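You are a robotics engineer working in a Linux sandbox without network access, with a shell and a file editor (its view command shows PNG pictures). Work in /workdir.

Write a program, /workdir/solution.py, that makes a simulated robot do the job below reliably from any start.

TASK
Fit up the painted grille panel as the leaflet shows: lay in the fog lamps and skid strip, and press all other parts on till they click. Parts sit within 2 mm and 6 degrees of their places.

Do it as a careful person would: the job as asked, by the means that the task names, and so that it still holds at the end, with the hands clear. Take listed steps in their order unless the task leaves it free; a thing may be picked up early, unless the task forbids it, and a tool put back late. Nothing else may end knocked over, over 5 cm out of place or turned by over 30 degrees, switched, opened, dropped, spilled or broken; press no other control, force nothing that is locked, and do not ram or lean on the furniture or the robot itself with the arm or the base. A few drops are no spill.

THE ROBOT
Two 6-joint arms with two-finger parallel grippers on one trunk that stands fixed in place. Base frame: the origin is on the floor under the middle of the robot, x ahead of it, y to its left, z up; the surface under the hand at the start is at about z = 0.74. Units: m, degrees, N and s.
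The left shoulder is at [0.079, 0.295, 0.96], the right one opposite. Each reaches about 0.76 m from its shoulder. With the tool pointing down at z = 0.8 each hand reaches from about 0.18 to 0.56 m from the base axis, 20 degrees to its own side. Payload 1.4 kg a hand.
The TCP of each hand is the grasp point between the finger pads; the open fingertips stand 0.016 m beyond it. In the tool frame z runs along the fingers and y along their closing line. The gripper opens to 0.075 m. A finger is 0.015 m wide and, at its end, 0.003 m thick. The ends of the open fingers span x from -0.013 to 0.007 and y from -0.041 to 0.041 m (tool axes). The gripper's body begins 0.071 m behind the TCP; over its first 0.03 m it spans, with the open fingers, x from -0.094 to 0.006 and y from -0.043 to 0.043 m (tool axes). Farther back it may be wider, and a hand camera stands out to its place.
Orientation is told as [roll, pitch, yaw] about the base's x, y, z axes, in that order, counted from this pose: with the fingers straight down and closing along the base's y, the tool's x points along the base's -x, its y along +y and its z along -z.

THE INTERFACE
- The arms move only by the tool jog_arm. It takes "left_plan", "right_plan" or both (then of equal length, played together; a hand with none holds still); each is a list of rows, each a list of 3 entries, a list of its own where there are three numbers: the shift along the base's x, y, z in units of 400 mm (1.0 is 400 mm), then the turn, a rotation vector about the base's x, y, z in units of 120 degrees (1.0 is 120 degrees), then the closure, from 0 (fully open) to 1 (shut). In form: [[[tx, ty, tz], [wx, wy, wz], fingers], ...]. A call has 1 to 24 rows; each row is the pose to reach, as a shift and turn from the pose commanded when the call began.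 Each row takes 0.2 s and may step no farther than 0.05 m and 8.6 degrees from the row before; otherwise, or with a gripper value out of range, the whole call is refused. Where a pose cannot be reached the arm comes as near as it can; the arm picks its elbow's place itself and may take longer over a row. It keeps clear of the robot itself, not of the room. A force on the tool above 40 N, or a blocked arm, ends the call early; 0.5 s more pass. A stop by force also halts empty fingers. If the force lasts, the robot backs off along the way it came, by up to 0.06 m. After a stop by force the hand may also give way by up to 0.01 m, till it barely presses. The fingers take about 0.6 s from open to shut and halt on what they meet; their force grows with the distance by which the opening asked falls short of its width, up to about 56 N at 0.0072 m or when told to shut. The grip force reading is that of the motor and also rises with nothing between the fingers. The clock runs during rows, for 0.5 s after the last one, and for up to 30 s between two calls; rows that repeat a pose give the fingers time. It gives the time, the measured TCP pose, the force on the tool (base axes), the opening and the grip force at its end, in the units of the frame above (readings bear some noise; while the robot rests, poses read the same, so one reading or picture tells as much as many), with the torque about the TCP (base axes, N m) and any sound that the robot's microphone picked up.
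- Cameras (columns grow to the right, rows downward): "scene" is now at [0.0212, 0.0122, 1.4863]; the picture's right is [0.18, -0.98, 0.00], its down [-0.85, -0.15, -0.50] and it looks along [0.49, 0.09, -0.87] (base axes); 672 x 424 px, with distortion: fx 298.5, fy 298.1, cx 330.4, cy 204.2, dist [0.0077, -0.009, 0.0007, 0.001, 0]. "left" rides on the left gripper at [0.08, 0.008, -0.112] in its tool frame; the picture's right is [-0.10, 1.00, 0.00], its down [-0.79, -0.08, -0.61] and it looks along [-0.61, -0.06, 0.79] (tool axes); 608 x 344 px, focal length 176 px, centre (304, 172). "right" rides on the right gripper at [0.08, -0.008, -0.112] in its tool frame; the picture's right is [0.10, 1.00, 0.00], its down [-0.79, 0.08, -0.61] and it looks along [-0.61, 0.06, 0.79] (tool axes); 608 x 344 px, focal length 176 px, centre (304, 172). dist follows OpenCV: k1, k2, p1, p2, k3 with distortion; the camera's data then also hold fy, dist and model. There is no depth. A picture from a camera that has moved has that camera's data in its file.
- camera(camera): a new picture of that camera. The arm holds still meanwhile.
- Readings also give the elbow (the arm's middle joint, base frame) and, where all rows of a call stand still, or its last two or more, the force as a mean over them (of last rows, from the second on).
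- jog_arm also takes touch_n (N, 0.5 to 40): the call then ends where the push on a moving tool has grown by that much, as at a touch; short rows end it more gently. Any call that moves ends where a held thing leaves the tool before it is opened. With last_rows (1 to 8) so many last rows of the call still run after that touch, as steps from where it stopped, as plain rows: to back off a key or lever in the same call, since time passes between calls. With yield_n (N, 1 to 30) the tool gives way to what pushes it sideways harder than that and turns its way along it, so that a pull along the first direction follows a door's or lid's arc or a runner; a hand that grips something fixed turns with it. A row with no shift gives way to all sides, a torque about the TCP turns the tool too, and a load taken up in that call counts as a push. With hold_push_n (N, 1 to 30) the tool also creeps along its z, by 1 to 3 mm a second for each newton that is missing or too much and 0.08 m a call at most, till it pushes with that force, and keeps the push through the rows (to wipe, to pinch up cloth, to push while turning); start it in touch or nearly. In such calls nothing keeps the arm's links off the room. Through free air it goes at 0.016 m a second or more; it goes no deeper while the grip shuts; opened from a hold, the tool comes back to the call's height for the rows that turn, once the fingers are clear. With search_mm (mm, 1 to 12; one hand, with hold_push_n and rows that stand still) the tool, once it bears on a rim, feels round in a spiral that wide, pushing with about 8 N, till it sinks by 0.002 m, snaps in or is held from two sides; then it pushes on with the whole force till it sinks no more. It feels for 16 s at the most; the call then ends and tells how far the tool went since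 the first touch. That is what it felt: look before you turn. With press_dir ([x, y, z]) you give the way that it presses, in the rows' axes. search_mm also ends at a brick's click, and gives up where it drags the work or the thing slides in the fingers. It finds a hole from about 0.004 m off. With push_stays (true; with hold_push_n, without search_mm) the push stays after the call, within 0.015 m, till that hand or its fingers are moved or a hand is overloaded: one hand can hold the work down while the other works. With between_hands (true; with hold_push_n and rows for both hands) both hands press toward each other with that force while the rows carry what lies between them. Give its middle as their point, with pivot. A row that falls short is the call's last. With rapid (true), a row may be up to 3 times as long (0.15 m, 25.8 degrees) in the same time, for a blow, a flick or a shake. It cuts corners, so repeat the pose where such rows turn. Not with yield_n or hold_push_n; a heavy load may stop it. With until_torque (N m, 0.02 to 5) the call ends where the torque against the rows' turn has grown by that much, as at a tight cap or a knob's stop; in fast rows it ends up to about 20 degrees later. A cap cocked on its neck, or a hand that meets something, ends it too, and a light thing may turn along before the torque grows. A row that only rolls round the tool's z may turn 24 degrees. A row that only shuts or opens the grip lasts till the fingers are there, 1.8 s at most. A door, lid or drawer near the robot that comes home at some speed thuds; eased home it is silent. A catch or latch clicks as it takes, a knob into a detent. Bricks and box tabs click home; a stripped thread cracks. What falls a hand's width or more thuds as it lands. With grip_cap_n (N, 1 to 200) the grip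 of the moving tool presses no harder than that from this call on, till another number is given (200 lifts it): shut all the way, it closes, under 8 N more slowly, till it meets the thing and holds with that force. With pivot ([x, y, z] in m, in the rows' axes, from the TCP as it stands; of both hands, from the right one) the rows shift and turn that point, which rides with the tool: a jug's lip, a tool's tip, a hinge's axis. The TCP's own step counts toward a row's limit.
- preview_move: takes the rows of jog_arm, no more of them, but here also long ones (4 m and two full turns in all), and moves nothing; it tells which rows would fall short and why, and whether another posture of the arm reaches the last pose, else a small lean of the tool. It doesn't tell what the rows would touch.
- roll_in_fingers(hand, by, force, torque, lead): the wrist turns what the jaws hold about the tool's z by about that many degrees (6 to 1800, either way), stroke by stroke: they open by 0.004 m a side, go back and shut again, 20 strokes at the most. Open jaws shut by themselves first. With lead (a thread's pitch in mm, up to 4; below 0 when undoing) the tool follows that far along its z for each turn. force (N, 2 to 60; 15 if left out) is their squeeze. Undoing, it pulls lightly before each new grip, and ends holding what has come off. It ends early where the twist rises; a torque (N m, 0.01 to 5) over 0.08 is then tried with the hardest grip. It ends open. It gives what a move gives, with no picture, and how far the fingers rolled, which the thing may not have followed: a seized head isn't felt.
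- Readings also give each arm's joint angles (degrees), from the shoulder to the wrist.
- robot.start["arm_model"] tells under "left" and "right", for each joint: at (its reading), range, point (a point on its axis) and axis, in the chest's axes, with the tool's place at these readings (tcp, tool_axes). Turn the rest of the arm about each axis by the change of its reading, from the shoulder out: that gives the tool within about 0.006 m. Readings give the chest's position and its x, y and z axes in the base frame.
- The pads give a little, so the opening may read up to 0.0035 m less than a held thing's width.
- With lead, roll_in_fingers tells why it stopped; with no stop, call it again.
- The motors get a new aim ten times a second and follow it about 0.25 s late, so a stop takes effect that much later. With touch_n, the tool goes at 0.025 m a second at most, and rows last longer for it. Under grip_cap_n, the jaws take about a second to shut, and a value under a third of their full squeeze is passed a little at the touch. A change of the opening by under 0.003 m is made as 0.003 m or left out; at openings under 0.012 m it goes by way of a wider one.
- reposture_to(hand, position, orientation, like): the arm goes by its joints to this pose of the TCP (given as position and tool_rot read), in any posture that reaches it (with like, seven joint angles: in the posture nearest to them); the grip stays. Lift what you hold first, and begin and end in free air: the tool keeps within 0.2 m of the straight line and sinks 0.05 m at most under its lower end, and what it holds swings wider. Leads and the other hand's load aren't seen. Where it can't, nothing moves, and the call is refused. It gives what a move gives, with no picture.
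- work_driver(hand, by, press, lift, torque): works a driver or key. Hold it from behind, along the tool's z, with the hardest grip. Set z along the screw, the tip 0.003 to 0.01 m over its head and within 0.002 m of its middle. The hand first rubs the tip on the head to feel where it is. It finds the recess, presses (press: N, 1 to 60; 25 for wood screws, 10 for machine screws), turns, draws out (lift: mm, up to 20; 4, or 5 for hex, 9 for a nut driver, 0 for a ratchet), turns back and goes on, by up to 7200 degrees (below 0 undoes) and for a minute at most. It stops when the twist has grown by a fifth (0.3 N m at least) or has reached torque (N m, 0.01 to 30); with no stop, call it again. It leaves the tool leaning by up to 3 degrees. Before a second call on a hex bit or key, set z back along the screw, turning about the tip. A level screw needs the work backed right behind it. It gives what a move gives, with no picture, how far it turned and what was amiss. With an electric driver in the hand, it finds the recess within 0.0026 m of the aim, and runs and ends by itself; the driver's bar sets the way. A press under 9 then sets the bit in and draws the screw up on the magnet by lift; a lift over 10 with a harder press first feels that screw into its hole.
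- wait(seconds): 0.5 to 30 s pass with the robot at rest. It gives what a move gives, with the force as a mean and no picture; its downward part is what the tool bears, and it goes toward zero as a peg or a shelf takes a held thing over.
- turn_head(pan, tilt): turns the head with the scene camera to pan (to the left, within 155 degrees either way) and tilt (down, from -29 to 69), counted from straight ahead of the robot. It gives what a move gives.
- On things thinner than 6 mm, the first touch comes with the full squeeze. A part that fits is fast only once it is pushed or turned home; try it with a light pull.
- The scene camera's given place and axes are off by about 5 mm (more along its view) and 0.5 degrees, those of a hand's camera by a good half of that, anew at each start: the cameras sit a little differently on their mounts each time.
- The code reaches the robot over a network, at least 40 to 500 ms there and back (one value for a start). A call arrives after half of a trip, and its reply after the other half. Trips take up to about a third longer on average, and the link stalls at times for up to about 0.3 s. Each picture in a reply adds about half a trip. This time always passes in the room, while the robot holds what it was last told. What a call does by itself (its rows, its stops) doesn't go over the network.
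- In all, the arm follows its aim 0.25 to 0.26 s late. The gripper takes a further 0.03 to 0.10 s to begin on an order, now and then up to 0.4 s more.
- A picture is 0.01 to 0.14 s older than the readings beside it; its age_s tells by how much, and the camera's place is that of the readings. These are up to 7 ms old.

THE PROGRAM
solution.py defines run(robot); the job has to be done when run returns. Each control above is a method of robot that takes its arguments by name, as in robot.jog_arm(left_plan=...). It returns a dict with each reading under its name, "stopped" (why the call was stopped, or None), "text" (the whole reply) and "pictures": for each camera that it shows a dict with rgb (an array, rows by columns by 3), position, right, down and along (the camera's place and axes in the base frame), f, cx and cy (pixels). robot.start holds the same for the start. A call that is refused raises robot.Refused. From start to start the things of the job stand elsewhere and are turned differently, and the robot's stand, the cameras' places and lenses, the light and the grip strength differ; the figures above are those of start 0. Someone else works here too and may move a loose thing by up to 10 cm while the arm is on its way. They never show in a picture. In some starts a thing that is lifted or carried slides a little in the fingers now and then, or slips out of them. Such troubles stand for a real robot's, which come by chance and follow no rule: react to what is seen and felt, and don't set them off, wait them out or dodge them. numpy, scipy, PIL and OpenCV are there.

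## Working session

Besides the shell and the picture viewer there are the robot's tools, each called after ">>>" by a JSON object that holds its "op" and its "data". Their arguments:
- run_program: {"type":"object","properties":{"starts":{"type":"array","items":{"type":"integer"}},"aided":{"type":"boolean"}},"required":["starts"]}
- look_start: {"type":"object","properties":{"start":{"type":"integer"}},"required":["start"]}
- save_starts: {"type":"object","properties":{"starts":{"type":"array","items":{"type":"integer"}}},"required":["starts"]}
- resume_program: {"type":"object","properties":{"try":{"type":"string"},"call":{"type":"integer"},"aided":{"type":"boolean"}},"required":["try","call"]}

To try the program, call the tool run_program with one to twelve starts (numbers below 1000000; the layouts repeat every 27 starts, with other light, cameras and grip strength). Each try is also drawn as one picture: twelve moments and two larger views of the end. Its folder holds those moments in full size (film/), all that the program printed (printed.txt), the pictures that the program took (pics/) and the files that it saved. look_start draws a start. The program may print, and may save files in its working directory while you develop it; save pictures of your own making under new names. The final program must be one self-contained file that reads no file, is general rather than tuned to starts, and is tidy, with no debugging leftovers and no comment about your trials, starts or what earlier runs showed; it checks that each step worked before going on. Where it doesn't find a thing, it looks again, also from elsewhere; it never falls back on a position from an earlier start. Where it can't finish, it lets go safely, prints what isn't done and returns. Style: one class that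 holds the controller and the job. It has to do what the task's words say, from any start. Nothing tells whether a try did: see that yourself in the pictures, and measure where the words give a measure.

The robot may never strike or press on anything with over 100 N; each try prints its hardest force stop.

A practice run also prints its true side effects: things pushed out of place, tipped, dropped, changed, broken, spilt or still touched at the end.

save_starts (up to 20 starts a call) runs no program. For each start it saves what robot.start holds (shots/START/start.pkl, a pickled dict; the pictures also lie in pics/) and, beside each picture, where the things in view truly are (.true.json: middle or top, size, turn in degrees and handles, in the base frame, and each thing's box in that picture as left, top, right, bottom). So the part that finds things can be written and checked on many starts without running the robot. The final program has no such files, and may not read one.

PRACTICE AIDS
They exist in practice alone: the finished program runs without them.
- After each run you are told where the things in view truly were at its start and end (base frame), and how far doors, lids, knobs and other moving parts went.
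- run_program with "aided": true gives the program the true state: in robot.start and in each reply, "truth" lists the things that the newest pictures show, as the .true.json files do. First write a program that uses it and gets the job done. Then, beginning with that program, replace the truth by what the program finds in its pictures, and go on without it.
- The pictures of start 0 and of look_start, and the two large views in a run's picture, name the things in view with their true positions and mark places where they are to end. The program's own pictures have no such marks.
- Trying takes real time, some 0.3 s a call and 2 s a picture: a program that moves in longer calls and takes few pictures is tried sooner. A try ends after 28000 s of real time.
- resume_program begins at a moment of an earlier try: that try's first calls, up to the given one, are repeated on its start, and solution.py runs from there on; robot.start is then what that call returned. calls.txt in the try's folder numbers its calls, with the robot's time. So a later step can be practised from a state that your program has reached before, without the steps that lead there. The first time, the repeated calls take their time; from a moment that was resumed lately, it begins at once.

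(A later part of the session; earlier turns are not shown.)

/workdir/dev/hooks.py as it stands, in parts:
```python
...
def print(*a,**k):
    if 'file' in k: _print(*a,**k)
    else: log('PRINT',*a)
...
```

>>> {"op": "run_program", "data": {"starts": [2038,2039,2040,2041,2042,2043,2044,2045,2046,2047,2048,2049]}}

```text
start 2038: the program ran to its end; ended at 2132 s after 1065 calls; force stops 0; side effects: none; picture: runs/038_start2038/film.png
truly, at the start (base frame, m): fog lamp middle [0.481, 0.292, 0.758], turned -177.0 degrees; fog lamp middle [0.67, 0.465, 0.758], turned 7.0 degrees; skid strip middle [0.421, -0.425, 0.746], turned 178.0 degrees; longest chrome slat middle [0.266, 0.289, 0.747], turned 93.0 degrees; long chrome slat middle [0.313, -0.129, 0.747], turned -98.0 degrees; short chrome slat middle [0.269, 0.044, 0.747], turned -100.0 degrees; shortest chrome slat middle [0.343, 0.092, 0.747], turned -70.0 degrees; lamp ring middle [0.643, 0.21, 0.749], turned 6.0 degrees; lamp ring middle [0.479, 0.469, 0.749], turned -46.0 degrees; running lamp middle [0.387, 0.268, 0.749], turned 16.0 degrees; running lamp middle [0.578, 0.316, 0.749], turned 79.0 degrees; parking sensor middle [0.366, -0.238, 0.75], turned -92.0 degrees; parking sensor middle [0.554, -0.512, 0.75], turned 80.0 degrees; radar cover middle [0.61, -0.277, 0.748], turned -154.0 degrees; front camera middle [0.494, -0.291, 0.751], turned -12.0 degrees; towing eye cover middle [0.625, -0.406, 0.748], turned -89.0 degrees
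truly, at the end (base frame, m): fog lamp middle [0.474, -0.186, 0.776], turned 35.0 degrees; fog lamp middle [0.491, 0.186, 0.776], turned -64.0 degrees; skid strip middle [0.395, 0.004, 0.777], turned -93.0 degrees; longest chrome slat middle [0.554, -0.003, 0.779], turned -93.0 degrees; long chrome slat middle [0.526, -0.002, 0.779], turned -93.0 degrees; short chrome slat middle [0.498, -0.001, 0.779], turned -93.0 degrees; shortest chrome slat middle [0.47, 0.001, 0.779], turned -93.0 degrees; lamp ring middle [0.474, -0.186, 0.783], turned 179.0 degrees; lamp ring middle [0.491, 0.186, 0.783], turned -180.0 degrees; running lamp middle [0.557, 0.185, 0.776], turned 87.0 degrees; running lamp middle [0.54, -0.191, 0.776], turned 87.0 degrees; parking sensor middle [0.441, -0.122, 0.772], turned -46.0 degrees; parking sensor middle [0.452, 0.126, 0.772], turned -172.0 degrees; radar cover middle [0.435, 0.062, 0.775], turned -93.0 degrees; front camera middle [0.433, 0.002, 0.775], turned 87.0 degrees; towing eye cover middle [0.43, -0.058, 0.775], turned -133.0 degrees
Trouble: the push rivet isn't where it was seen.
Trouble: the longest chrome slat isn't home.
Trouble: the left arm was held up (stopped in row 5 (left hand): the held thing left the tool; the commanded pose is now the measured one).

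start 2039: the program ran to its end; ended at 2001 s after 921 calls; force stops 0; side effects: none; picture: runs/038_start2039/film.png
truly, at the start (base frame, m): fog lamp middle [0.443, 0.326, 0.758], turned 138.0 degrees; fog lamp middle [0.551, 0.454, 0.758], turned -140.0 degrees; skid strip middle [0.631, -0.465, 0.746], turned 161.0 degrees; longest chrome slat middle [0.295, 0.138, 0.747], turned -79.0 degrees; long chrome slat middle [0.25, 0.101, 0.747], turned -84.0 degrees; short chrome slat middle [0.332, -0.158, 0.747], turned -102.0 degrees; shortest chrome slat middle [0.343, 0.225, 0.747], turned 84.0 degrees; lamp ring middle [0.434, 0.489, 0.749], turned -122.0 degrees; lamp ring middle [0.342, 0.401, 0.749], turned -131.0 degrees; running lamp middle [0.595, 0.352, 0.749], turned 0.0 degrees; running lamp middle [0.237, 0.371, 0.749], turned -98.0 degrees; parking sensor middle [0.622, -0.302, 0.75], turned 60.0 degrees; parking sensor middle [0.378, -0.478, 0.75], turned -41.0 degrees; radar cover middle [0.47, -0.288, 0.748], turned 145.0 degrees; front camera middle [0.704, -0.202, 0.751], turned -66.0 degrees; towing eye cover middle [0.656, -0.102, 0.748], turned 175.0 degrees
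truly, at the end (base frame, m): fog lamp middle [0.478, 0.195, 0.776], turned 179.0 degrees; fog lamp middle [0.514, -0.176, 0.776], turned 158.0 degrees; skid strip middle [0.409, 0.001, 0.777], turned -85.0 degrees; longest chrome slat middle [0.568, 0.016, 0.779], turned -84.0 degrees; long chrome slat middle [0.54, 0.014, 0.779], turned -84.0 degrees; short chrome slat middle [0.512, 0.011, 0.779], turned -85.0 degrees; shortest chrome slat middle [0.484, 0.008, 0.779], turned -85.0 degrees; lamp ring middle [0.479, 0.194, 0.783], turned 171.0 degrees; lamp ring middle [0.514, -0.176, 0.783], turned 170.0 degrees; running lamp middle [0.544, 0.203, 0.776], turned -85.0 degrees; running lamp middle [0.58, -0.171, 0.776], turned 95.0 degrees; parking sensor middle [0.449, 0.129, 0.772], turned 142.0 degrees; parking sensor middle [0.472, -0.118, 0.772], turned 46.0 degrees; radar cover middle [0.441, 0.064, 0.775], turned 96.0 degrees; front camera middle [0.447, 0.005, 0.775], turned 96.0 degrees; towing eye cover middle [0.452, -0.055, 0.775], turned 107.0 degrees
Trouble: the fingers missed the push rivet.

start 2040: the program ran to its end; ended at 1984 s after 942 calls; force stops 0; side effects: none; picture: runs/038_start2040/film.png
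truly, at the start (base frame, m): fog lamp middle [0.48, 0.266, 0.758], turned 5.0 degrees; fog lamp middle [0.558, 0.471, 0.758], turned 21.0 degrees; skid strip middle [0.421, -0.467, 0.746], turned 3.0 degrees; longest chrome slat middle [0.216, 0.063, 0.747], turned 103.0 degrees; long chrome slat middle [0.331, -0.133, 0.747], turned -94.0 degrees; short chrome slat middle [0.276, -0.211, 0.747], turned 101.0 degrees; shortest chrome slat middle [0.291, 0.147, 0.747], turned -73.0 degrees; lamp ring middle [0.561, 0.365, 0.749], turned -132.0 degrees; lamp ring middle [0.599, 0.147, 0.749], turned -143.0 degrees; running lamp middle [0.327, 0.289, 0.749], turned -39.0 degrees; running lamp middle [0.233, 0.314, 0.749], turned 43.0 degrees; parking sensor middle [0.642, -0.077, 0.75], turned -99.0 degrees; parking sensor middle [0.517, -0.527, 0.75], turned -59.0 degrees; radar cover middle [0.452, -0.32, 0.748], turned -34.0 degrees; front camera middle [0.381, -0.28, 0.751], turned -117.0 degrees; towing eye cover middle [0.68, -0.329, 0.748], turned 170.0 degrees
truly, at the end (base frame, m): fog lamp middle [0.445, 0.157, 0.776], turned 139.0 degrees; fog lamp middle [0.466, -0.214, 0.776], turned -5.0 degrees; skid strip middle [0.367, -0.034, 0.777], turned 93.0 degrees; longest chrome slat middle [0.527, -0.025, 0.779], turned 93.0 degrees; long chrome slat middle [0.499, -0.027, 0.779], turned -87.0 degrees; short chrome slat middle [0.471, -0.028, 0.779], turned 93.0 degrees; shortest chrome slat middle [0.443, -0.03, 0.779], turned -87.0 degrees; lamp ring middle [0.445, 0.157, 0.783], turned 0.0 degrees; lamp ring middle [0.466, -0.215, 0.783], turned 83.0 degrees; running lamp middle [0.51, 0.162, 0.776], turned -87.0 degrees; running lamp middle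 [0.532, -0.213, 0.776], turned 93.0 degrees; parking sensor middle [0.412, 0.093, 0.772], turned -80.0 degrees; parking sensor middle [0.426, -0.155, 0.772], turned 106.0 degrees; radar cover middle [0.402, 0.028, 0.775], turned 93.0 degrees; front camera middle [0.405, -0.032, 0.775], turned 93.0 degrees; towing eye cover middle [0.409, -0.092, 0.775], turned -156.0 degrees
Trouble: the longest chrome slat isn't where it was seen.

start 2041: the program ran to its end; ended at 2198 s after 1017 calls; force stops 0; side effects: none; picture: runs/038_start2041/film.png
truly, at the start (base frame, m): fog lamp middle [0.472, 0.463, 0.758], turned 18.0 degrees; fog lamp middle [0.714, 0.333, 0.758], turned -36.0 degrees; skid strip middle [0.348, -0.435, 0.746], turned -5.0 degrees; longest chrome slat middle [0.263, 0.232, 0.747], turned -99.0 degrees; long chrome slat middle [0.26, -0.111, 0.747], turned 84.0 degrees; short chrome slat middle [0.21, -0.119, 0.747], turned -88.0 degrees; shortest chrome slat middle [0.323, 0.208, 0.747], turned -79.0 degrees; lamp ring middle [0.564, 0.329, 0.749], turned -18.0 degrees; lamp ring middle [0.368, 0.348, 0.749], turned -88.0 degrees; running lamp middle [0.649, 0.431, 0.749], turned -93.0 degrees; running lamp middle [0.465, 0.321, 0.749], turned 111.0 degrees; parking sensor middle [0.603, -0.139, 0.75], turned -3.0 degrees; parking sensor middle [0.376, -0.368, 0.75], turned -77.0 degrees; radar cover middle [0.544, -0.411, 0.748], turned -120.0 degrees; front camera middle [0.453, -0.291, 0.751], turned 139.0 degrees; towing eye cover middle [0.342, -0.531, 0.748], turned 23.0 degrees
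truly, at the end (base frame, m): fog lamp middle [0.461, 0.179, 0.776], turned 2.0 degrees; fog lamp middle [0.429, -0.192, 0.776], turned -80.0 degrees; skid strip middle [0.357, 0.001, 0.777], turned 85.0 degrees; longest chrome slat middle [0.517, -0.013, 0.779], turned -95.0 degrees; long chrome slat middle [0.489, -0.011, 0.779], turned 85.0 degrees; short chrome slat middle [0.461, -0.008, 0.779], turned -95.0 degrees; shortest chrome slat middle [0.433, -0.006, 0.779], turned -95.0 degrees; lamp ring middle [0.461, 0.178, 0.783], turned 132.0 degrees; lamp ring middle [0.429, -0.192, 0.783], turned -63.0 degrees; running lamp middle [0.494, -0.2, 0.776], turned 85.0 degrees; running lamp middle [0.527, 0.175, 0.776], turned 85.0 degrees; parking sensor middle [0.42, 0.12, 0.772], turned 36.0 degrees; parking sensor middle [0.398, -0.127, 0.772], turned -86.0 degrees; radar cover middle [0.4, 0.057, 0.775], turned -94.0 degrees; front camera middle [0.395, -0.003, 0.775], turned 85.0 degrees; towing eye cover middle [0.39, -0.062, 0.775], turned 0.0 degrees
Trouble: the right arm was held up (out of reach).
Trouble: the fingers don't get round the push rivet.
Trouble: the fingers don't get round the push rivet.

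start 2042: the program ran to its end; ended at 1766 s after 863 calls; force stops 0; side effects: none; picture: runs/038_start2042/film.png
truly, at the start (base frame, m): fog lamp middle [0.328, 0.555, 0.758], turned 84.0 degrees; fog lamp middle [0.593, 0.334, 0.758], turned -137.0 degrees; skid strip middle [0.49, -0.37, 0.746], turned -174.0 degrees; longest chrome slat middle [0.298, 0.151, 0.747], turned -89.0 degrees; long chrome slat middle [0.34, 0.021, 0.747], turned -85.0 degrees; short chrome slat middle [0.262, -0.117, 0.747], turned -92.0 degrees; shortest chrome slat middle [0.357, 0.306, 0.747], turned -93.0 degrees; lamp ring middle [0.426, 0.369, 0.749], turned -143.0 degrees; lamp ring middle [0.54, 0.534, 0.749], turned 60.0 degrees; running lamp middle [0.364, 0.459, 0.749], turned -139.0 degrees; running lamp middle [0.429, 0.522, 0.749], turned -98.0 degrees; parking sensor middle [0.357, -0.182, 0.75], turned 148.0 degrees; parking sensor middle [0.443, -0.45, 0.75], turned 34.0 degrees; radar cover middle [0.45, -0.291, 0.748], turned 23.0 degrees; front camera middle [0.652, -0.159, 0.751], turned -12.0 degrees; towing eye cover middle [0.604, -0.253, 0.748], turned -176.0 degrees
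truly, at the end (base frame, m): fog lamp middle [0.499, 0.252, 0.776], turned -6.0 degrees; fog lamp middle [0.501, -0.119, 0.776], turned 110.0 degrees; skid strip middle [0.412, 0.066, 0.777], turned -90.0 degrees; longest chrome slat middle [0.572, 0.067, 0.779], turned 90.0 degrees; long chrome slat middle [0.544, 0.066, 0.779], turned 90.0 degrees; short chrome slat middle [0.516, 0.066, 0.779], turned -90.0 degrees; shortest chrome slat middle [0.488, 0.066, 0.779], turned 90.0 degrees; lamp ring middle [0.499, 0.252, 0.783], turned -93.0 degrees; lamp ring middle [0.501, -0.12, 0.783], turned 50.0 degrees; running lamp middle [0.567, -0.121, 0.776], turned -90.0 degrees; running lamp middle [0.565, 0.255, 0.776], turned -90.0 degrees; parking sensor middle [0.465, -0.058, 0.772], turned -130.0 degrees; parking sensor middle [0.464, 0.19, 0.772], turned -167.0 degrees; radar cover middle [0.45, 0.126, 0.775], turned 90.0 degrees; front camera middle [0.45, 0.066, 0.775], turned 90.0 degrees; towing eye cover middle [0.451, 0.006, 0.775], turned 138.0 degrees

start 2043: the program ran to its end; ended at 1238 s after 341 calls; force stops 0; side effects: grille slat0 on the floor; picture: runs/038_start2043/film.png
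truly, at the start (base frame, m): fog lamp middle [0.205, 0.388, 0.758], turned 7.0 degrees; fog lamp middle [0.566, 0.428, 0.758], turned -76.0 degrees; skid strip middle [0.452, -0.365, 0.746], turned 2.0 degrees; longest chrome slat middle [0.205, 0.218, 0.747], turned -85.0 degrees; long chrome slat middle [0.259, -0.089, 0.747], turned -85.0 degrees; short chrome slat middle [0.181, 0.012, 0.747], turned 101.0 degrees; shortest chrome slat middle [0.261, 0.262, 0.747], turned 121.0 degrees; lamp ring middle [0.483, 0.435, 0.749], turned 18.0 degrees; lamp ring middle [0.428, 0.523, 0.749], turned 13.0 degrees; running lamp middle [0.3, 0.398, 0.749], turned -38.0 degrees; running lamp middle [0.265, 0.558, 0.749], turned -112.0 degrees; parking sensor middle [0.461, -0.31, 0.75], turned 106.0 degrees; parking sensor middle [0.278, -0.414, 0.75], turned 2.0 degrees; radar cover middle [0.623, -0.205, 0.748], turned -134.0 degrees; front camera middle [0.2, -0.141, 0.751], turned 110.0 degrees; towing eye cover middle [0.489, -0.184, 0.748], turned 80.0 degrees
truly, at the end (base frame, m): fog lamp middle [0.205, 0.388, 0.758], turned 7.0 degrees; fog lamp middle [0.566, 0.428, 0.758], turned -76.0 degrees; skid strip middle [0.452, -0.365, 0.746], turned 2.0 degrees; long chrome slat middle [0.259, -0.089, 0.747], turned -85.0 degrees; short chrome slat middle [0.572, 0.269, 0.747], turned -80.0 degrees; shortest chrome slat middle [0.258, 0.244, 0.747], turned 98.0 degrees; lamp ring middle [0.483, 0.435, 0.749], turned 18.0 degrees; lamp ring middle [0.428, 0.523, 0.749], turned 13.0 degrees; running lamp middle [0.3, 0.398, 0.749], turned -38.0 degrees; running lamp middle [0.265, 0.558, 0.749], turned -112.0 degrees; parking sensor middle [0.461, -0.31,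 0.75], turned 106.0 degrees; parking sensor middle [0.278, -0.414, 0.75], turned 2.0 degrees; radar cover middle [0.623, -0.205, 0.748], turned -134.0 degrees; front camera middle [0.2, -0.141, 0.751], turned 110.0 degrees; towing eye cover middle [0.489, -0.184, 0.748], turned 80.0 degrees; push rivet middle [0.304, -0.014, 0.746], turned -76.0 degrees
Trouble: the longest chrome slat isn't where it was seen.
Trouble: the fingers missed the longest chrome slat.
Trouble: no longest chrome slat is in sight.
Trouble: no longest chrome slat is in sight.
Trouble: no longest chrome slat is in sight.
Trouble: no longest chrome slat is in sight.
Not done: longest chrome slat, long chrome slat, short chrome slat, shortest chrome slat, fog lamp, fog lamp, lamp ring, lamp ring, running lamp, running lamp, parking sensor, parking sensor, towing eye cover, front camera, radar cover, skid strip, push rivet, push rivet, push rivet, push rivet

start 2044: the program ran to its end; ended at 1817 s after 865 calls; force stops 0; side effects: none; picture: runs/038_start2044/film.png
truly, at the start (base frame, m): fog lamp middle [0.29, 0.223, 0.758], turned -10.0 degrees; fog lamp middle [0.31, 0.313, 0.758], turned 0.0 degrees; skid strip middle [0.407, -0.52, 0.746], turned 1.0 degrees; longest chrome slat middle [0.242, 0.027, 0.747], turned -94.0 degrees; long chrome slat middle [0.295, -0.239, 0.747], turned -87.0 degrees; short chrome slat middle [0.234, -0.229, 0.747], turned -92.0 degrees; shortest chrome slat middle [0.315, 0.079, 0.747], turned 103.0 degrees; lamp ring middle [0.449, 0.263, 0.749], turned -108.0 degrees; lamp ring middle [0.558, 0.237, 0.749], turned -163.0 degrees; running lamp middle [0.38, 0.367, 0.749], turned 106.0 degrees; running lamp middle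 [0.476, 0.392, 0.749], turned -1.0 degrees; parking sensor middle [0.68, -0.429, 0.75], turned -116.0 degrees; radar cover middle [0.455, -0.403, 0.748], turned 104.0 degrees; front camera middle [0.427, -0.584, 0.751], turned 94.0 degrees; towing eye cover middle [0.297, -0.045, 0.748], turned -49.0 degrees; push rivet middle [0.353, -0.339, 0.746], turned -34.0 degrees
truly, at the end (base frame, m): fog lamp middle [0.463, -0.27, 0.776], turned -45.0 degrees; fog lamp middle [0.457, 0.102, 0.776], turned -10.0 degrees; skid strip middle [0.373, -0.085, 0.777], turned 91.0 degrees; longest chrome slat middle [0.532, -0.083, 0.779], turned 91.0 degrees; long chrome slat middle [0.504, -0.083, 0.779], turned -89.0 degrees; short chrome slat middle [0.476, -0.084, 0.779], turned -89.0 degrees; shortest chrome slat middle [0.448, -0.084, 0.779], turned 91.0 degrees; lamp ring middle [0.458, 0.102, 0.783], turned -121.0 degrees; lamp ring middle [0.463, -0.27, 0.783], turned 98.0 degrees; running lamp middle [0.524, 0.105, 0.776], turned 91.0 degrees; running lamp middle [0.529, -0.271, 0.776], turned -89.0 degrees; parking sensor middle [0.423, 0.04, 0.772], turned -56.0 degrees; parking sensor middle [0.426, -0.208, 0.772], turned 6.0 degrees; radar cover middle [0.409, -0.024, 0.775], turned -89.0 degrees; front camera middle [0.41, -0.084, 0.775], turned 91.0 degrees; towing eye cover middle [0.411, -0.144, 0.775], turned -128.0 degrees

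start 2045: the program ran to its end; ended at 1921 s after 936 calls; force stops 0; side effects: none; picture: runs/038_start2045/film.png
truly, at the start (base frame, m): fog lamp middle [0.577, 0.399, 0.758], turned 17.0 degrees; fog lamp middle [0.696, 0.29, 0.758], turned 137.0 degrees; skid strip middle [0.624, -0.194, 0.746], turned -104.0 degrees; longest chrome slat middle [0.312, 0.16, 0.747], turned -92.0 degrees; long chrome slat middle [0.332, -0.12, 0.747], turned -93.0 degrees; short chrome slat middle [0.291, -0.119, 0.747], turned -97.0 degrees; shortest chrome slat middle [0.384, 0.216, 0.747], turned -80.0 degrees; lamp ring middle [0.386, 0.482, 0.749], turned -65.0 degrees; lamp ring middle [0.581, 0.266, 0.749], turned -108.0 degrees; running lamp middle [0.379, 0.084, 0.749], turned -175.0 degrees; running lamp middle [0.423, 0.365, 0.749], turned 108.0 degrees; parking sensor middle [0.422, -0.275, 0.75], turned 23.0 degrees; parking sensor middle [0.505, -0.299, 0.75], turned 152.0 degrees; radar cover middle [0.49, -0.402, 0.748], turned 69.0 degrees; front camera middle [0.327, -0.434, 0.751], turned 79.0 degrees; towing eye cover middle [0.58, -0.405, 0.748], turned 61.0 degrees
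truly, at the end (base frame, m): fog lamp middle [0.535, 0.182, 0.776], turned -15.0 degrees; fog lamp middle [0.493, -0.188, 0.776], turned 74.0 degrees; skid strip middle [0.427, 0.007, 0.777], turned -97.0 degrees; longest chrome slat middle [0.586, -0.012, 0.779], turned -97.0 degrees; long chrome slat middle [0.558, -0.008, 0.779], turned -97.0 degrees; short chrome slat middle [0.53, -0.005, 0.779], turned -97.0 degrees; shortest chrome slat middle [0.503, -0.002, 0.779], turned -97.0 degrees; lamp ring middle [0.536, 0.181, 0.783], turned 97.0 degrees; lamp ring middle [0.493, -0.188, 0.783], turned 5.0 degrees; running lamp middle [0.559, -0.198, 0.776], turned -97.0 degrees; running lamp middle [0.601, 0.176, 0.776], turned 83.0 degrees; parking sensor middle [0.465, -0.122, 0.772], turned 15.0 degrees; parking sensor middle [0.493, 0.124, 0.772], turned 165.0 degrees; radar cover middle [0.472, 0.062, 0.775], turned 84.0 degrees; front camera middle [0.465, 0.002, 0.775], turned 83.0 degrees; towing eye cover middle [0.458, -0.057, 0.775], turned -123.0 degrees

start 2046: the program ran to its end; ended at 1868 s after 952 calls; force stops 0; side effects: none; picture: runs/038_start2046/film.png
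truly, at the start (base frame, m): fog lamp middle [0.523, 0.491, 0.758], turned -163.0 degrees; fog lamp middle [0.586, 0.306, 0.758], turned 121.0 degrees; skid strip middle [0.503, -0.423, 0.746], turned -170.0 degrees; longest chrome slat middle [0.265, 0.175, 0.747], turned -82.0 degrees; long chrome slat middle [0.36, -0.095, 0.747], turned -90.0 degrees; short chrome slat middle [0.231, 0.102, 0.747], turned -88.0 degrees; shortest chrome slat middle [0.326, 0.114, 0.747], turned -84.0 degrees; lamp ring middle [0.607, 0.404, 0.749], turned -91.0 degrees; lamp ring middle [0.364, 0.496, 0.749], turned 35.0 degrees; running lamp middle [0.264, 0.343, 0.749], turned -143.0 degrees; running lamp middle [0.423, 0.397, 0.749], turned -95.0 degrees; parking sensor middle [0.596, 0.145, 0.75], turned 77.0 degrees; parking sensor middle [0.689, -0.169, 0.75], turned 36.0 degrees; radar cover middle [0.311, -0.207, 0.748], turned 77.0 degrees; front camera middle [0.633, -0.008, 0.751], turned -158.0 degrees; towing eye cover middle [0.612, -0.065, 0.748], turned 42.0 degrees
truly, at the end (base frame, m): fog lamp middle [0.448, 0.245, 0.776], turned 66.0 degrees; fog lamp middle [0.489, -0.125, 0.776], turned 153.0 degrees; skid strip middle [0.381, 0.05, 0.777], turned -84.0 degrees; longest chrome slat middle [0.54, 0.068, 0.779], turned -84.0 degrees; long chrome slat middle [0.513, 0.065, 0.779], turned -84.0 degrees; short chrome slat middle [0.485, 0.062, 0.779], turned -84.0 degrees; shortest chrome slat middle [0.457, 0.058, 0.779], turned -84.0 degrees; lamp ring middle [0.49, -0.125, 0.783], turned -94.0 degrees; lamp ring middle [0.448, 0.245, 0.783], turned -88.0 degrees; running lamp middle [0.556, -0.12, 0.776], turned 96.0 degrees; running lamp middle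 [0.513, 0.254, 0.776], turned 97.0 degrees; parking sensor middle [0.419, 0.179, 0.772], turned 92.0 degrees; parking sensor middle [0.447, -0.067, 0.772], turned 11.0 degrees; radar cover middle [0.413, 0.114, 0.775], turned 96.0 degrees; front camera middle [0.419, 0.054, 0.775], turned 96.0 degrees; towing eye cover middle [0.426, -0.005, 0.775], turned 1.0 degrees

start 2047: the program ran to its end; ended at 2452 s after 1062 calls; force stops 0; side effects: none; picture: runs/038_start2047/film.png
truly, at the start (base frame, m): fog lamp middle [0.619, 0.261, 0.758], turned -122.0 degrees; fog lamp middle [0.735, 0.225, 0.758], turned 125.0 degrees; skid strip middle [0.673, -0.553, 0.746], turned -8.0 degrees; longest chrome slat middle [0.368, 0.023, 0.747], turned -92.0 degrees; long chrome slat middle [0.462, -0.066, 0.747], turned 93.0 degrees; short chrome slat middle [0.379, -0.233, 0.747], turned -88.0 degrees; shortest chrome slat middle [0.419, -0.092, 0.747], turned 97.0 degrees; lamp ring middle [0.759, 0.115, 0.749], turned -134.0 degrees; lamp ring middle [0.704, 0.359, 0.749], turned -141.0 degrees; running lamp middle [0.465, 0.259, 0.749], turned -176.0 degrees; running lamp middle [0.414, 0.191, 0.749], turned -113.0 degrees; parking sensor middle [0.615, -0.424, 0.75], turned -18.0 degrees; parking sensor middle [0.418, -0.258, 0.75], turned -92.0 degrees; radar cover middle [0.384, -0.527, 0.748], turned 94.0 degrees; front camera middle [0.539, -0.424, 0.751], turned 180.0 degrees; towing eye cover middle [0.34, -0.281, 0.748], turned 103.0 degrees
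truly, at the end (base frame, m): fog lamp middle [0.579, 0.099, 0.776], turned -154.0 degrees; fog lamp middle [0.589, -0.273, 0.776], turned 111.0 degrees; skid strip middle [0.496, -0.089, 0.777], turned 92.0 degrees; longest chrome slat middle [0.656, -0.085, 0.779], turned -88.0 degrees; long chrome slat middle [0.628, -0.086, 0.779], turned 92.0 degrees; short chrome slat middle [0.6, -0.087, 0.779], turned 92.0 degrees; shortest chrome slat middle [0.572, -0.087, 0.779], turned -88.0 degrees; lamp ring middle [0.579, 0.099, 0.783], turned 163.0 degrees; lamp ring middle [0.589, -0.273, 0.783], turned -58.0 degrees; running lamp middle [0.645, 0.103, 0.776], turned -88.0 degrees; running lamp middle [0.655, -0.273, 0.776], turned 92.0 degrees; parking sensor middle [0.545, 0.036, 0.772], turned 51.0 degrees; parking sensor middle [0.551, -0.212, 0.772], turned -5.0 degrees; radar cover middle [0.532, -0.028, 0.775], turned 92.0 degrees; front camera middle [0.534, -0.088, 0.775], turned 92.0 degrees; towing eye cover middle [0.536, -0.148, 0.775], turned 142.0 degrees

start 2048: the program ran to its end; ended at 2167 s after 988 calls; force stops 0; side effects: none; picture: runs/038_start2048/film.png
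truly, at the start (base frame, m): fog lamp middle [0.662, 0.241, 0.758], turned 6.0 degrees; fog lamp middle [0.649, 0.079, 0.758], turned -46.0 degrees; skid strip middle [0.546, -0.439, 0.746], turned 0.0 degrees; longest chrome slat middle [0.271, 0.142, 0.747], turned -95.0 degrees; long chrome slat middle [0.506, -0.222, 0.747], turned 176.0 degrees; short chrome slat middle [0.284, -0.102, 0.747], turned -93.0 degrees; shortest chrome slat middle [0.336, 0.182, 0.747], turned 65.0 degrees; lamp ring middle [0.548, 0.33, 0.749], turned -98.0 degrees; lamp ring middle [0.531, 0.479, 0.749], turned 153.0 degrees; running lamp middle [0.607, 0.419, 0.749], turned 101.0 degrees; running lamp middle [0.359, 0.362, 0.749], turned -48.0 degrees; parking sensor middle [0.367, -0.108, 0.75], turned -148.0 degrees; parking sensor middle [0.647, -0.168, 0.75], turned 12.0 degrees; radar cover middle [0.592, -0.289, 0.748], turned 37.0 degrees; front camera middle [0.712, -0.169, 0.751], turned 67.0 degrees; towing eye cover middle [0.347, -0.171, 0.748], turned 36.0 degrees
truly, at the end (base frame, m): fog lamp middle [0.51, 0.212, 0.776], turned -24.0 degrees; fog lamp middle [0.49, -0.159, 0.776], turned -68.0 degrees; skid strip middle [0.412, 0.031, 0.777], turned 87.0 degrees; longest chrome slat middle [0.572, 0.022, 0.779], turned -93.0 degrees; long chrome slat middle [0.544, 0.024, 0.779], turned -93.0 degrees; short chrome slat middle [0.516, 0.025, 0.779], turned -93.0 degrees; shortest chrome slat middle [0.488, 0.027, 0.779], turned 87.0 degrees; lamp ring middle [0.51, 0.212, 0.783], turned -100.0 degrees; lamp ring middle [0.49, -0.159, 0.783], turned 152.0 degrees; running lamp middle [0.556, -0.165, 0.776], turned -93.0 degrees; running lamp middle [0.576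, 0.211, 0.776], turned -93.0 degrees; parking sensor middle [0.471, 0.152, 0.772], turned 115.0 degrees; parking sensor middle [0.457, -0.096, 0.772], turned -39.0 degrees; radar cover middle [0.453, 0.089, 0.775], turned 87.0 degrees; front camera middle [0.45, 0.029, 0.775], turned 87.0 degrees; towing eye cover middle [0.447, -0.031, 0.775], turned -126.0 degrees

start 2049: the program ran to its end; ended at 1936 s after 976 calls; force stops 0; side effects: none; picture: runs/038_start2049/film.png
truly, at the start (base frame, m): fog lamp middle [0.454, 0.4, 0.758], turned 30.0 degrees; fog lamp middle [0.335, 0.614, 0.758], turned -147.0 degrees; skid strip middle [0.486, -0.322, 0.746], turned -86.0 degrees; longest chrome slat middle [0.263, 0.254, 0.747], turned -91.0 degrees; long chrome slat middle [0.384, 0.057, 0.747], turned -92.0 degrees; short chrome slat middle [0.324, 0.001, 0.747], turned -90.0 degrees; shortest chrome slat middle [0.363, 0.262, 0.747], turned -74.0 degrees; lamp ring middle [0.305, 0.52, 0.749], turned -142.0 degrees; lamp ring middle [0.689, 0.35, 0.749], turned 8.0 degrees; running lamp middle [0.311, 0.427, 0.749], turned -51.0 degrees; running lamp middle [0.62, 0.539, 0.749], turned -123.0 degrees; parking sensor middle [0.633, 0.049, 0.75], turned -141.0 degrees; parking sensor middle [0.744, -0.225, 0.75], turned -9.0 degrees; radar cover middle [0.283, -0.09, 0.748], turned 79.0 degrees; front camera middle [0.535, -0.204, 0.751], turned -46.0 degrees; towing eye cover middle [0.654, -0.154, 0.748], turned -86.0 degrees
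truly, at the end (base frame, m): fog lamp middle [0.483, 0.322, 0.776], turned -97.0 degrees; fog lamp middle [0.527, -0.047, 0.776], turned 129.0 degrees; skid strip middle [0.418, 0.127, 0.777], turned 97.0 degrees; longest chrome slat middle [0.577, 0.146, 0.779], turned -83.0 degrees; long chrome slat middle [0.549, 0.143, 0.779], turned -83.0 degrees; short chrome slat middle [0.521, 0.14, 0.779], turned -83.0 degrees; shortest chrome slat middle [0.493, 0.136, 0.779], turned -83.0 degrees; lamp ring middle [0.483, 0.322, 0.783], turned 141.0 degrees; lamp ring middle [0.527, -0.047, 0.783], turned -43.0 degrees; running lamp middle [0.549, 0.332, 0.776], turned -83.0 degrees; running lamp middle [0.593, -0.041, 0.776], turned 97.0 degrees; parking sensor middle [0.455, 0.257, 0.772], turned -69.0 degrees; parking sensor middle [0.484, 0.01, 0.772], turned 174.0 degrees; radar cover middle [0.448, 0.192, 0.775], turned 97.0 degrees; front camera middle [0.455, 0.132, 0.775], turned 97.0 degrees; towing eye cover middle [0.462, 0.072, 0.775], turned -109.0 degrees
```

View /workdir/runs/038_start2043/film.png

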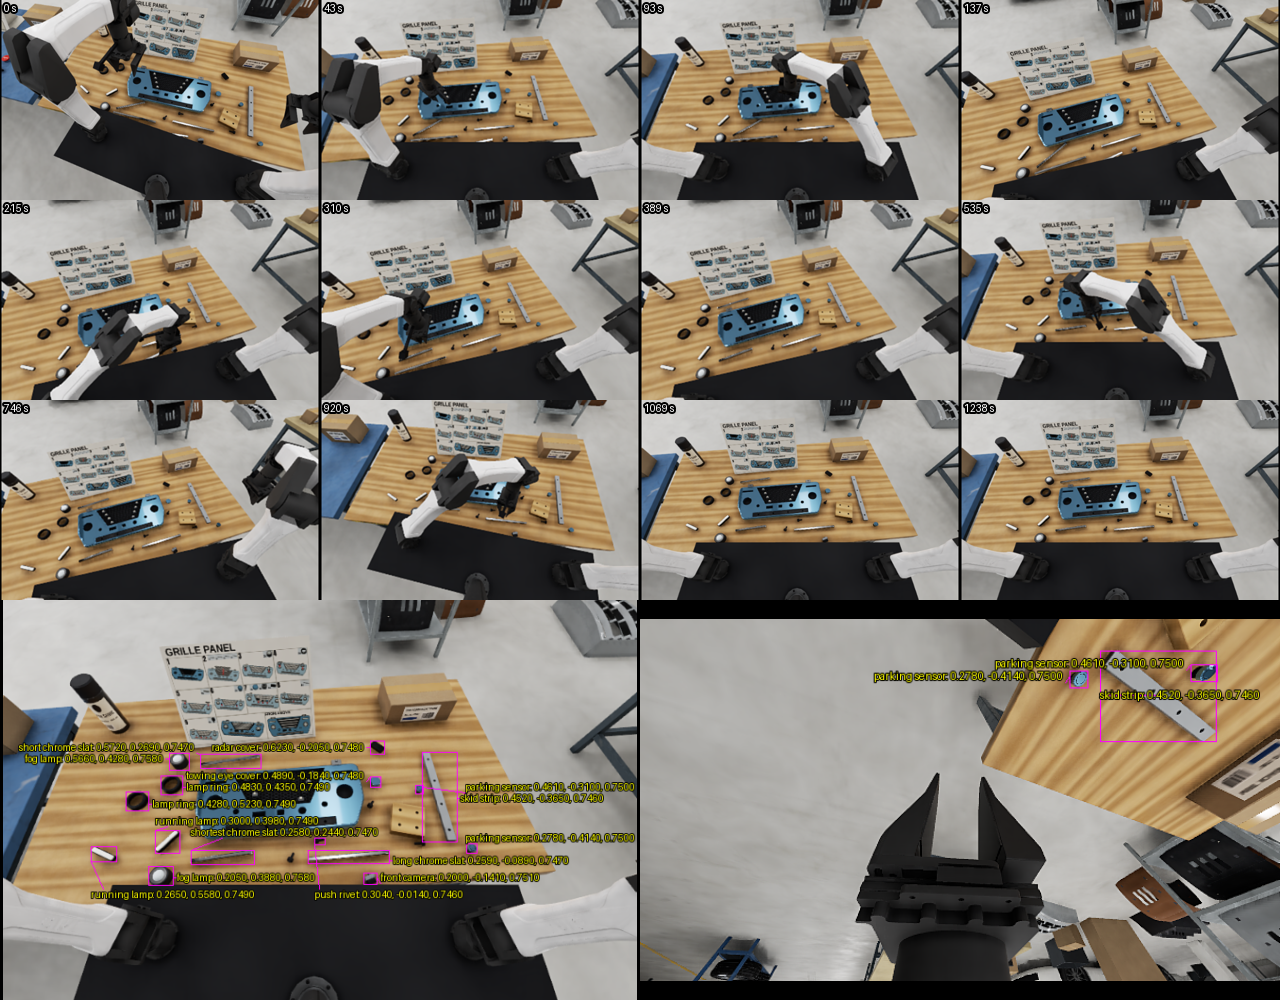

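```bash
cd /workdir && ls runs/038_start2043 runs/038_start2043/pics | head -70; grep -n "camera\|turn_head" runs/038_start2043/calls.txt | head -60 | cut -c1-100; cat dev/pics.py
```

```text
runs/038_start2043:
calls.txt
film
film.png
pics
printed.txt
solution.py

runs/038_start2043/pics:
000_left.json
000_left.png
000_right.json
000_right.png
000_scene.json
000_scene.png
007_scene.json
007_scene.png
011_left.json
011_left.png
013_left.json
013_left.png
016_left.json
016_left.png
019_left.json
019_left.png
021_left.json
021_left.png
024_left.json
024_left.png
031_right.json
031_right.png
033_right.json
033_right.png
036_right.json
036_right.png
039_right.json
039_right.png
041_right.json
041_right.png
044_right.json
044_right.png
051_left.json
051_left.png
054_left.json
054_left.png
057_left.json
057_left.png
062_scene.json
062_scene.png
066_left.json
066_left.png
073_right.json
073_right.png
080_left.json
080_left.png
084_left.json
084_left.png
087_left.json
087_left.png
101_left.json
101_left.png
108_left.json
108_left.png
110_left.json
110_left.png
115_left.json
115_left.png
118_left.json
118_left.png
125_left.json
4:4 14.4 s turn_head
5:5 14.6 s camera
8:8 30.8 s camera
10:10 33.1 s camera
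12:12 37.8 s camera
14:14 43.3 s camera
16:16 47.7 s camera
18:18 53.1 s camera
23:23 69.2 s camera
25:25 71.7 s camera
27:27 77.6 s camera
29:29 83.2 s camera
31:31 87.6 s camera
33:33 93.0 s camera
38:38 111.4 s camera
40:40 117.1 s camera
42:42 124.5 s camera
45:45 136.9 s turn_head
46:46 137.2 s camera
49:49 158.6 s camera
54:54 178.7 s camera
59:59 203.3 s camera
62:62 215.0 s camera
65:65 219.2 s camera
77:77 244.2 s camera
83:83 259.2 s camera
85:85 268.7 s camera
89:89 281.7 s camera
92:92 285.9 s camera
98:98 296.1 s camera
104:104 310.4 s camera
107:107 322.0 s camera
112:112 335.1 s camera
115:115 348.4 s turn_head
116:116 348.7 s camera
119:119 368.0 s camera
122:122 381.7 s camera
126:126 396.5 s camera
129:129 410.1 s camera
132:132 422.2 s camera
134:134 431.3 s camera
136:136 441.9 s camera
142:142 468.2 s camera
145:145 472.4 s camera
156:156 494.8 s camera
159:159 507.7 s turn_head
160:160 507.9 s camera
163:163 524.6 s camera
166:166 536.4 s camera
170:170 554.9 s camera
173:173 566.4 s camera
176:176 576.8 s camera
179:179 589.5 s camera
184:184 608.8 s camera
187:187 619.5 s camera
192:192 640.0 s camera
194:194 645.1 s camera
199:199 659.7 s turn_head
200:200 659.9 s camera
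203:203 679.1 s camera
import sys,cv2,numpy as np,os
# usage: pics.py run:n[,n] ...
ims=[]; C=int(os.environ.get('C',2)); Z=float(os.environ.get('Z',1))
for a in sys.argv[1:]:
    r,ns=a.split(':')
    for n in map(int,ns.split(',')):
        im=cv2.imread('/workdir/runs/%s/i%03d.jpg'%(r,n))
        if os.environ.get('B'): x0,y0,x1,y1=map(int,os.environ['B'].split(',')); im=im[y0:y1,x0:x1]
        im=cv2.resize(im,None,fx=Z,fy=Z,interpolation=cv2.INTER_CUBIC if Z>1 else cv2.INTER_AREA); cv2.putText(im,'%s #%d'%(r[9:],n),(3,14),0,.5,(0,255,255),1,cv2.LINE_AA); ims.append(im)
h,w=max(i.shape[0] for i in ims),max(i.shape[1] for i in ims)
ims=[cv2.copyMakeBorder(i,0,h-i.shape[0],0,w-i.shape[1],0) for i in ims]; ims+=[0*ims[0]]*(-len(ims)%C)
os.system('rm -f /workdir/v/a.png'); cv2.imwrite('/workdir/v/a.png',np.vstack([np.hstack(ims[i:i+C]) for i in range(0,len(ims),C)]))
```

```bash
cd /workdir && cat > dev/fp.py <<'E'
import sys,cv2,numpy as np,os,glob
# usage: fp.py run n,n,...   (pictures of a final build)
ims=[]; C=int(os.environ.get('C',2)); Z=float(os.environ.get('Z',1)); r=sys.argv[1]
for n in map(int,sys.argv[2].split(',')):
    f=glob.glob('/workdir/runs/%s/pics/%03d_*.png'%(r,n))[0]; im=cv2.imread(f)
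    if os.environ.get('B'): x0,y0,x1,y1=map(int,os.environ['B'].split(',')); im=im[y0:y1,x0:x1]
    im=cv2.resize(im,None,fx=Z,fy=Z,interpolation=cv2.INTER_CUBIC if Z>1 else cv2.INTER_AREA); cv2.putText(im,os.path.basename(f),(3,14),0,.5,(0,255,255),1,cv2.LINE_AA); ims.append(im)
h,w=max(i.shape[0] for i in ims),max(i.shape[1] for i in ims)
ims=[cv2.copyMakeBorder(i,0,h-i.shape[0],0,w-i.shape[1],0) for i in ims]; ims+=[0*ims[0]]*(-len(ims)%C)
os.system('rm -f /workdir/v/a.png'); cv2.imwrite('/workdir/v/a.png',np.vstack([np.hstack(ims[i:i+C]) for i in range(0,len(ims),C)]))
E
ls runs/038_start2043/pics/*.png | sed 's/.*\///;s/.png//' | tr '\n' ' '; python3 dev/fp.py 038_start2043 7,62,57,66,73,80
```

```text
000_left 000_right 000_scene 007_scene 011_left 013_left 016_left 019_left 021_left 024_left 031_right 033_right 036_right 039_right 041_right 044_right 051_left 054_left 057_left 062_scene 066_left 073_right 080_left 084_left 087_left 101_left 108_left 110_left 115_left 118_left 125_left 132_left 135_left 141_left 145_scene 149_left 152_left 157_right 160_right 164_right 166_right 169_right 176_left 179_left 191_left 195_scene 198_right 202_right 206_left 210_left 213_left 216_left 222_right 225_right 231_left 233_left 239_scene 242_left 245_left 251_right 254_right 257_right 264_left 266_left 268_left 271_left 275_left 281_scene 284_left 287_left 289_left 294_right 298_left 302_left 306_left 311_right 315_right 317_right 320_right 324_right 330_left 332_left 335_left 337_left 339_left 342_left 348_scene 351_right 353_right 358_left 362_left 366_left 371_left 374_left 380_right 383_right 385_right 
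```

View /workdir/v/a.png

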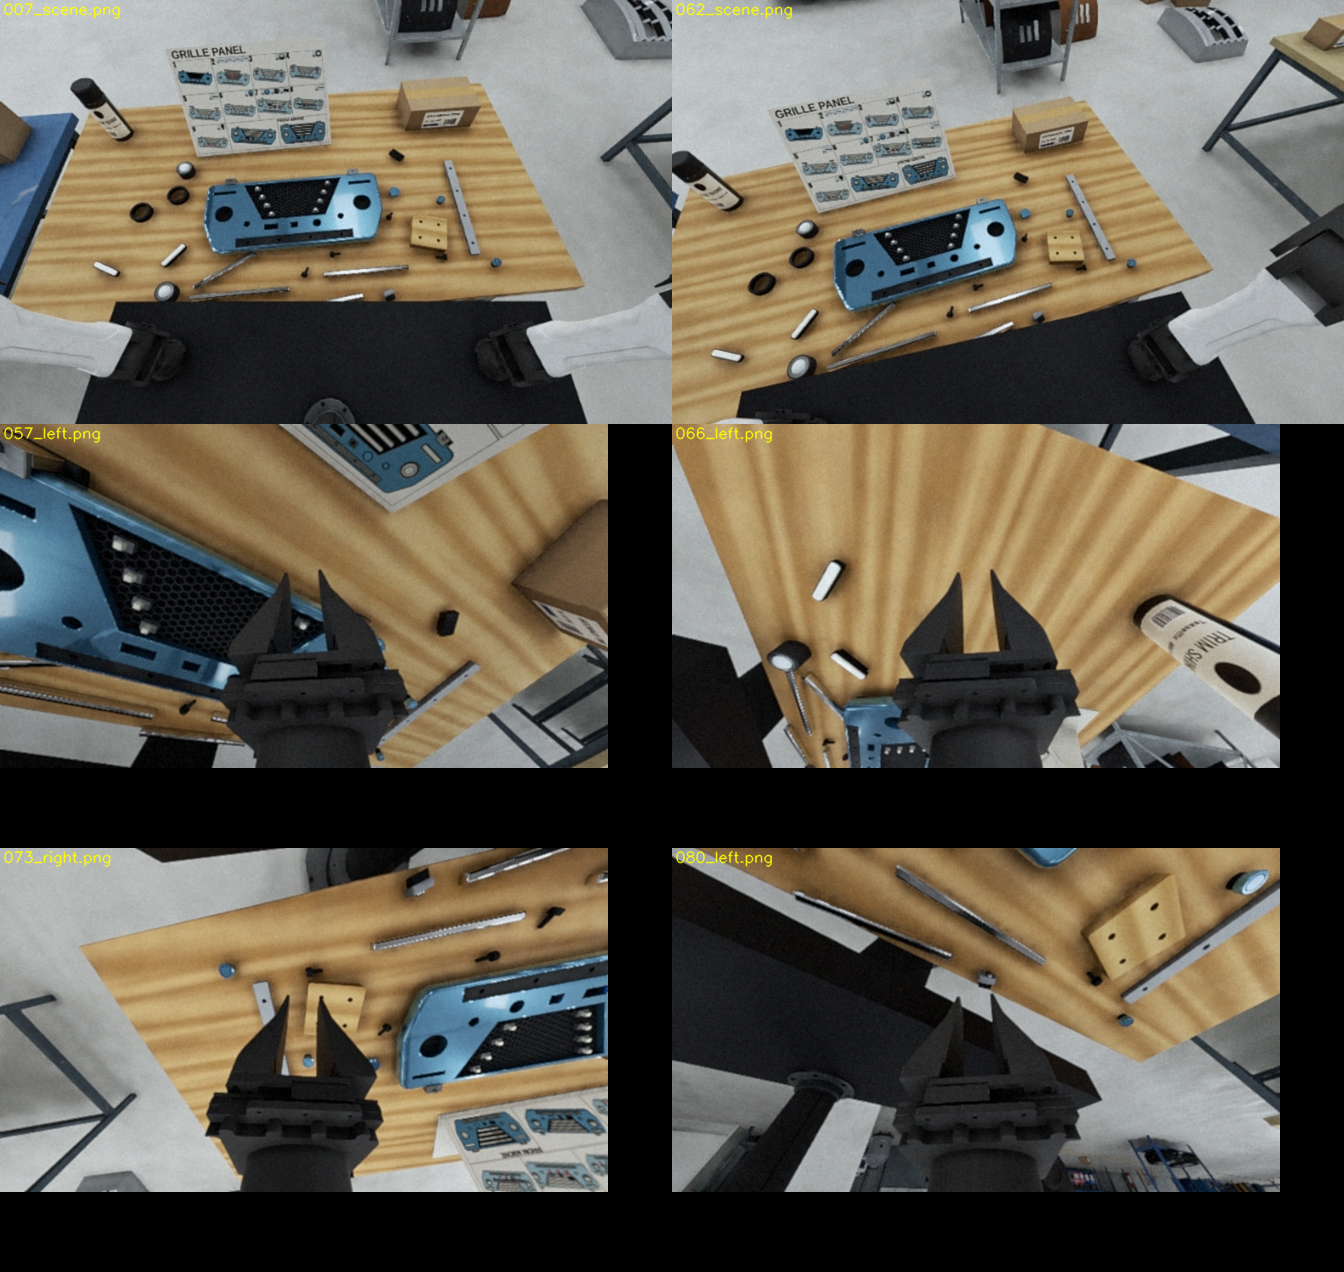

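```bash
cd /workdir && python3 dev/fp.py 038_start2043 108,110,115,118,125,132,135,141
```

```text
(no output)
```

View /workdir/v/a.png

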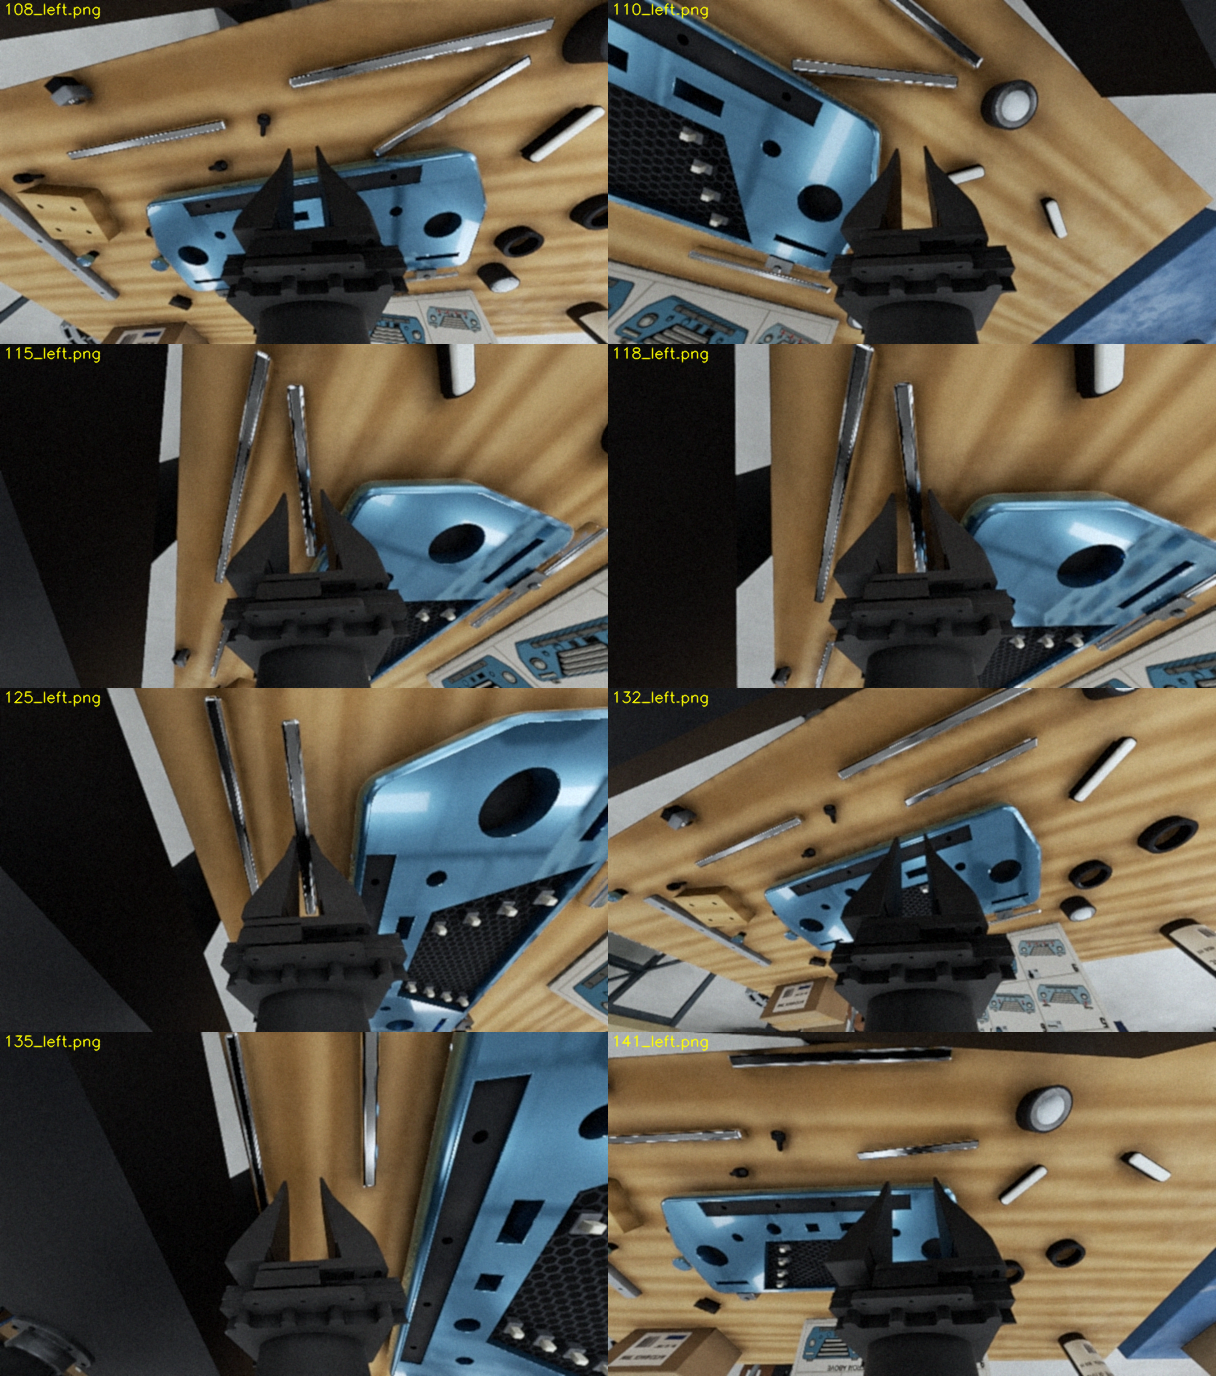

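```bash
cd /workdir && python3 dev/fp.py 038_start2043 160,164,166,169,176,179,191,198; sed -n 134,160p runs/038_start2043/calls.txt | tr '\n' ';'; python3 -c "
import json
for n in ('176_left','179_left','191_left'):
    print(json.load(open('/workdir/runs/038_start2043/pics/%s.json'%n)))"
```

```text
134 431.3 s camera;135 441.6 s jog_arm;136 441.9 s camera;137 448.0 s jog_arm;138 453.6 s jog_arm;139 458.7 s jog_arm;140 464.3 s jog_arm;141 468.0 s jog_arm;142 468.2 s camera;143 469.8 s jog_arm;144 472.2 s jog_arm;145 472.4 s camera;146 474.2 s jog_arm;147 475.7 s jog_arm;148 477.3 s jog_arm;149 479.0 s jog_arm;150 480.7 s jog_arm;151 482.5 s jog_arm;152 484.4 s jog_arm;153 486.3 s jog_arm;154 488.3 s jog_arm;155 494.6 s jog_arm;156 494.8 s camera;157 502.1 s jog_arm;158 506.3 s jog_arm;159 507.7 s turn_head;160 507.9 s camera;{'position': [0.2499, 0.2117, 0.8764], 'right': [0.8624, -0.0168, -0.5059], 'down': [0.3201, -0.7561, 0.5708], 'along': [-0.3922, -0.6542, -0.6467], 'f': 176.3, 'cx': 304.0, 'cy': 172.0, 'age_s': 0.035}
{'position': [0.2387, 0.2099, 0.8536], 'right': [0.8614, -0.0177, -0.5076], 'down': [0.32, -0.7573, 0.5693], 'along': [-0.3944, -0.6529, -0.6467], 'f': 176.3, 'cx': 304.0, 'cy': 172.0, 'age_s': 0.036}
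{'position': [0.3243, 0.1628, 1.0182], 'right': [0.5003, -0.8521, 0.1538], 'down': [-0.6064, -0.218, 0.7647], 'along': [-0.6182, -0.4757, -0.6258], 'f': 176.3, 'cx': 304.0, 'cy': 172.0, 'age_s': 0.019}
```

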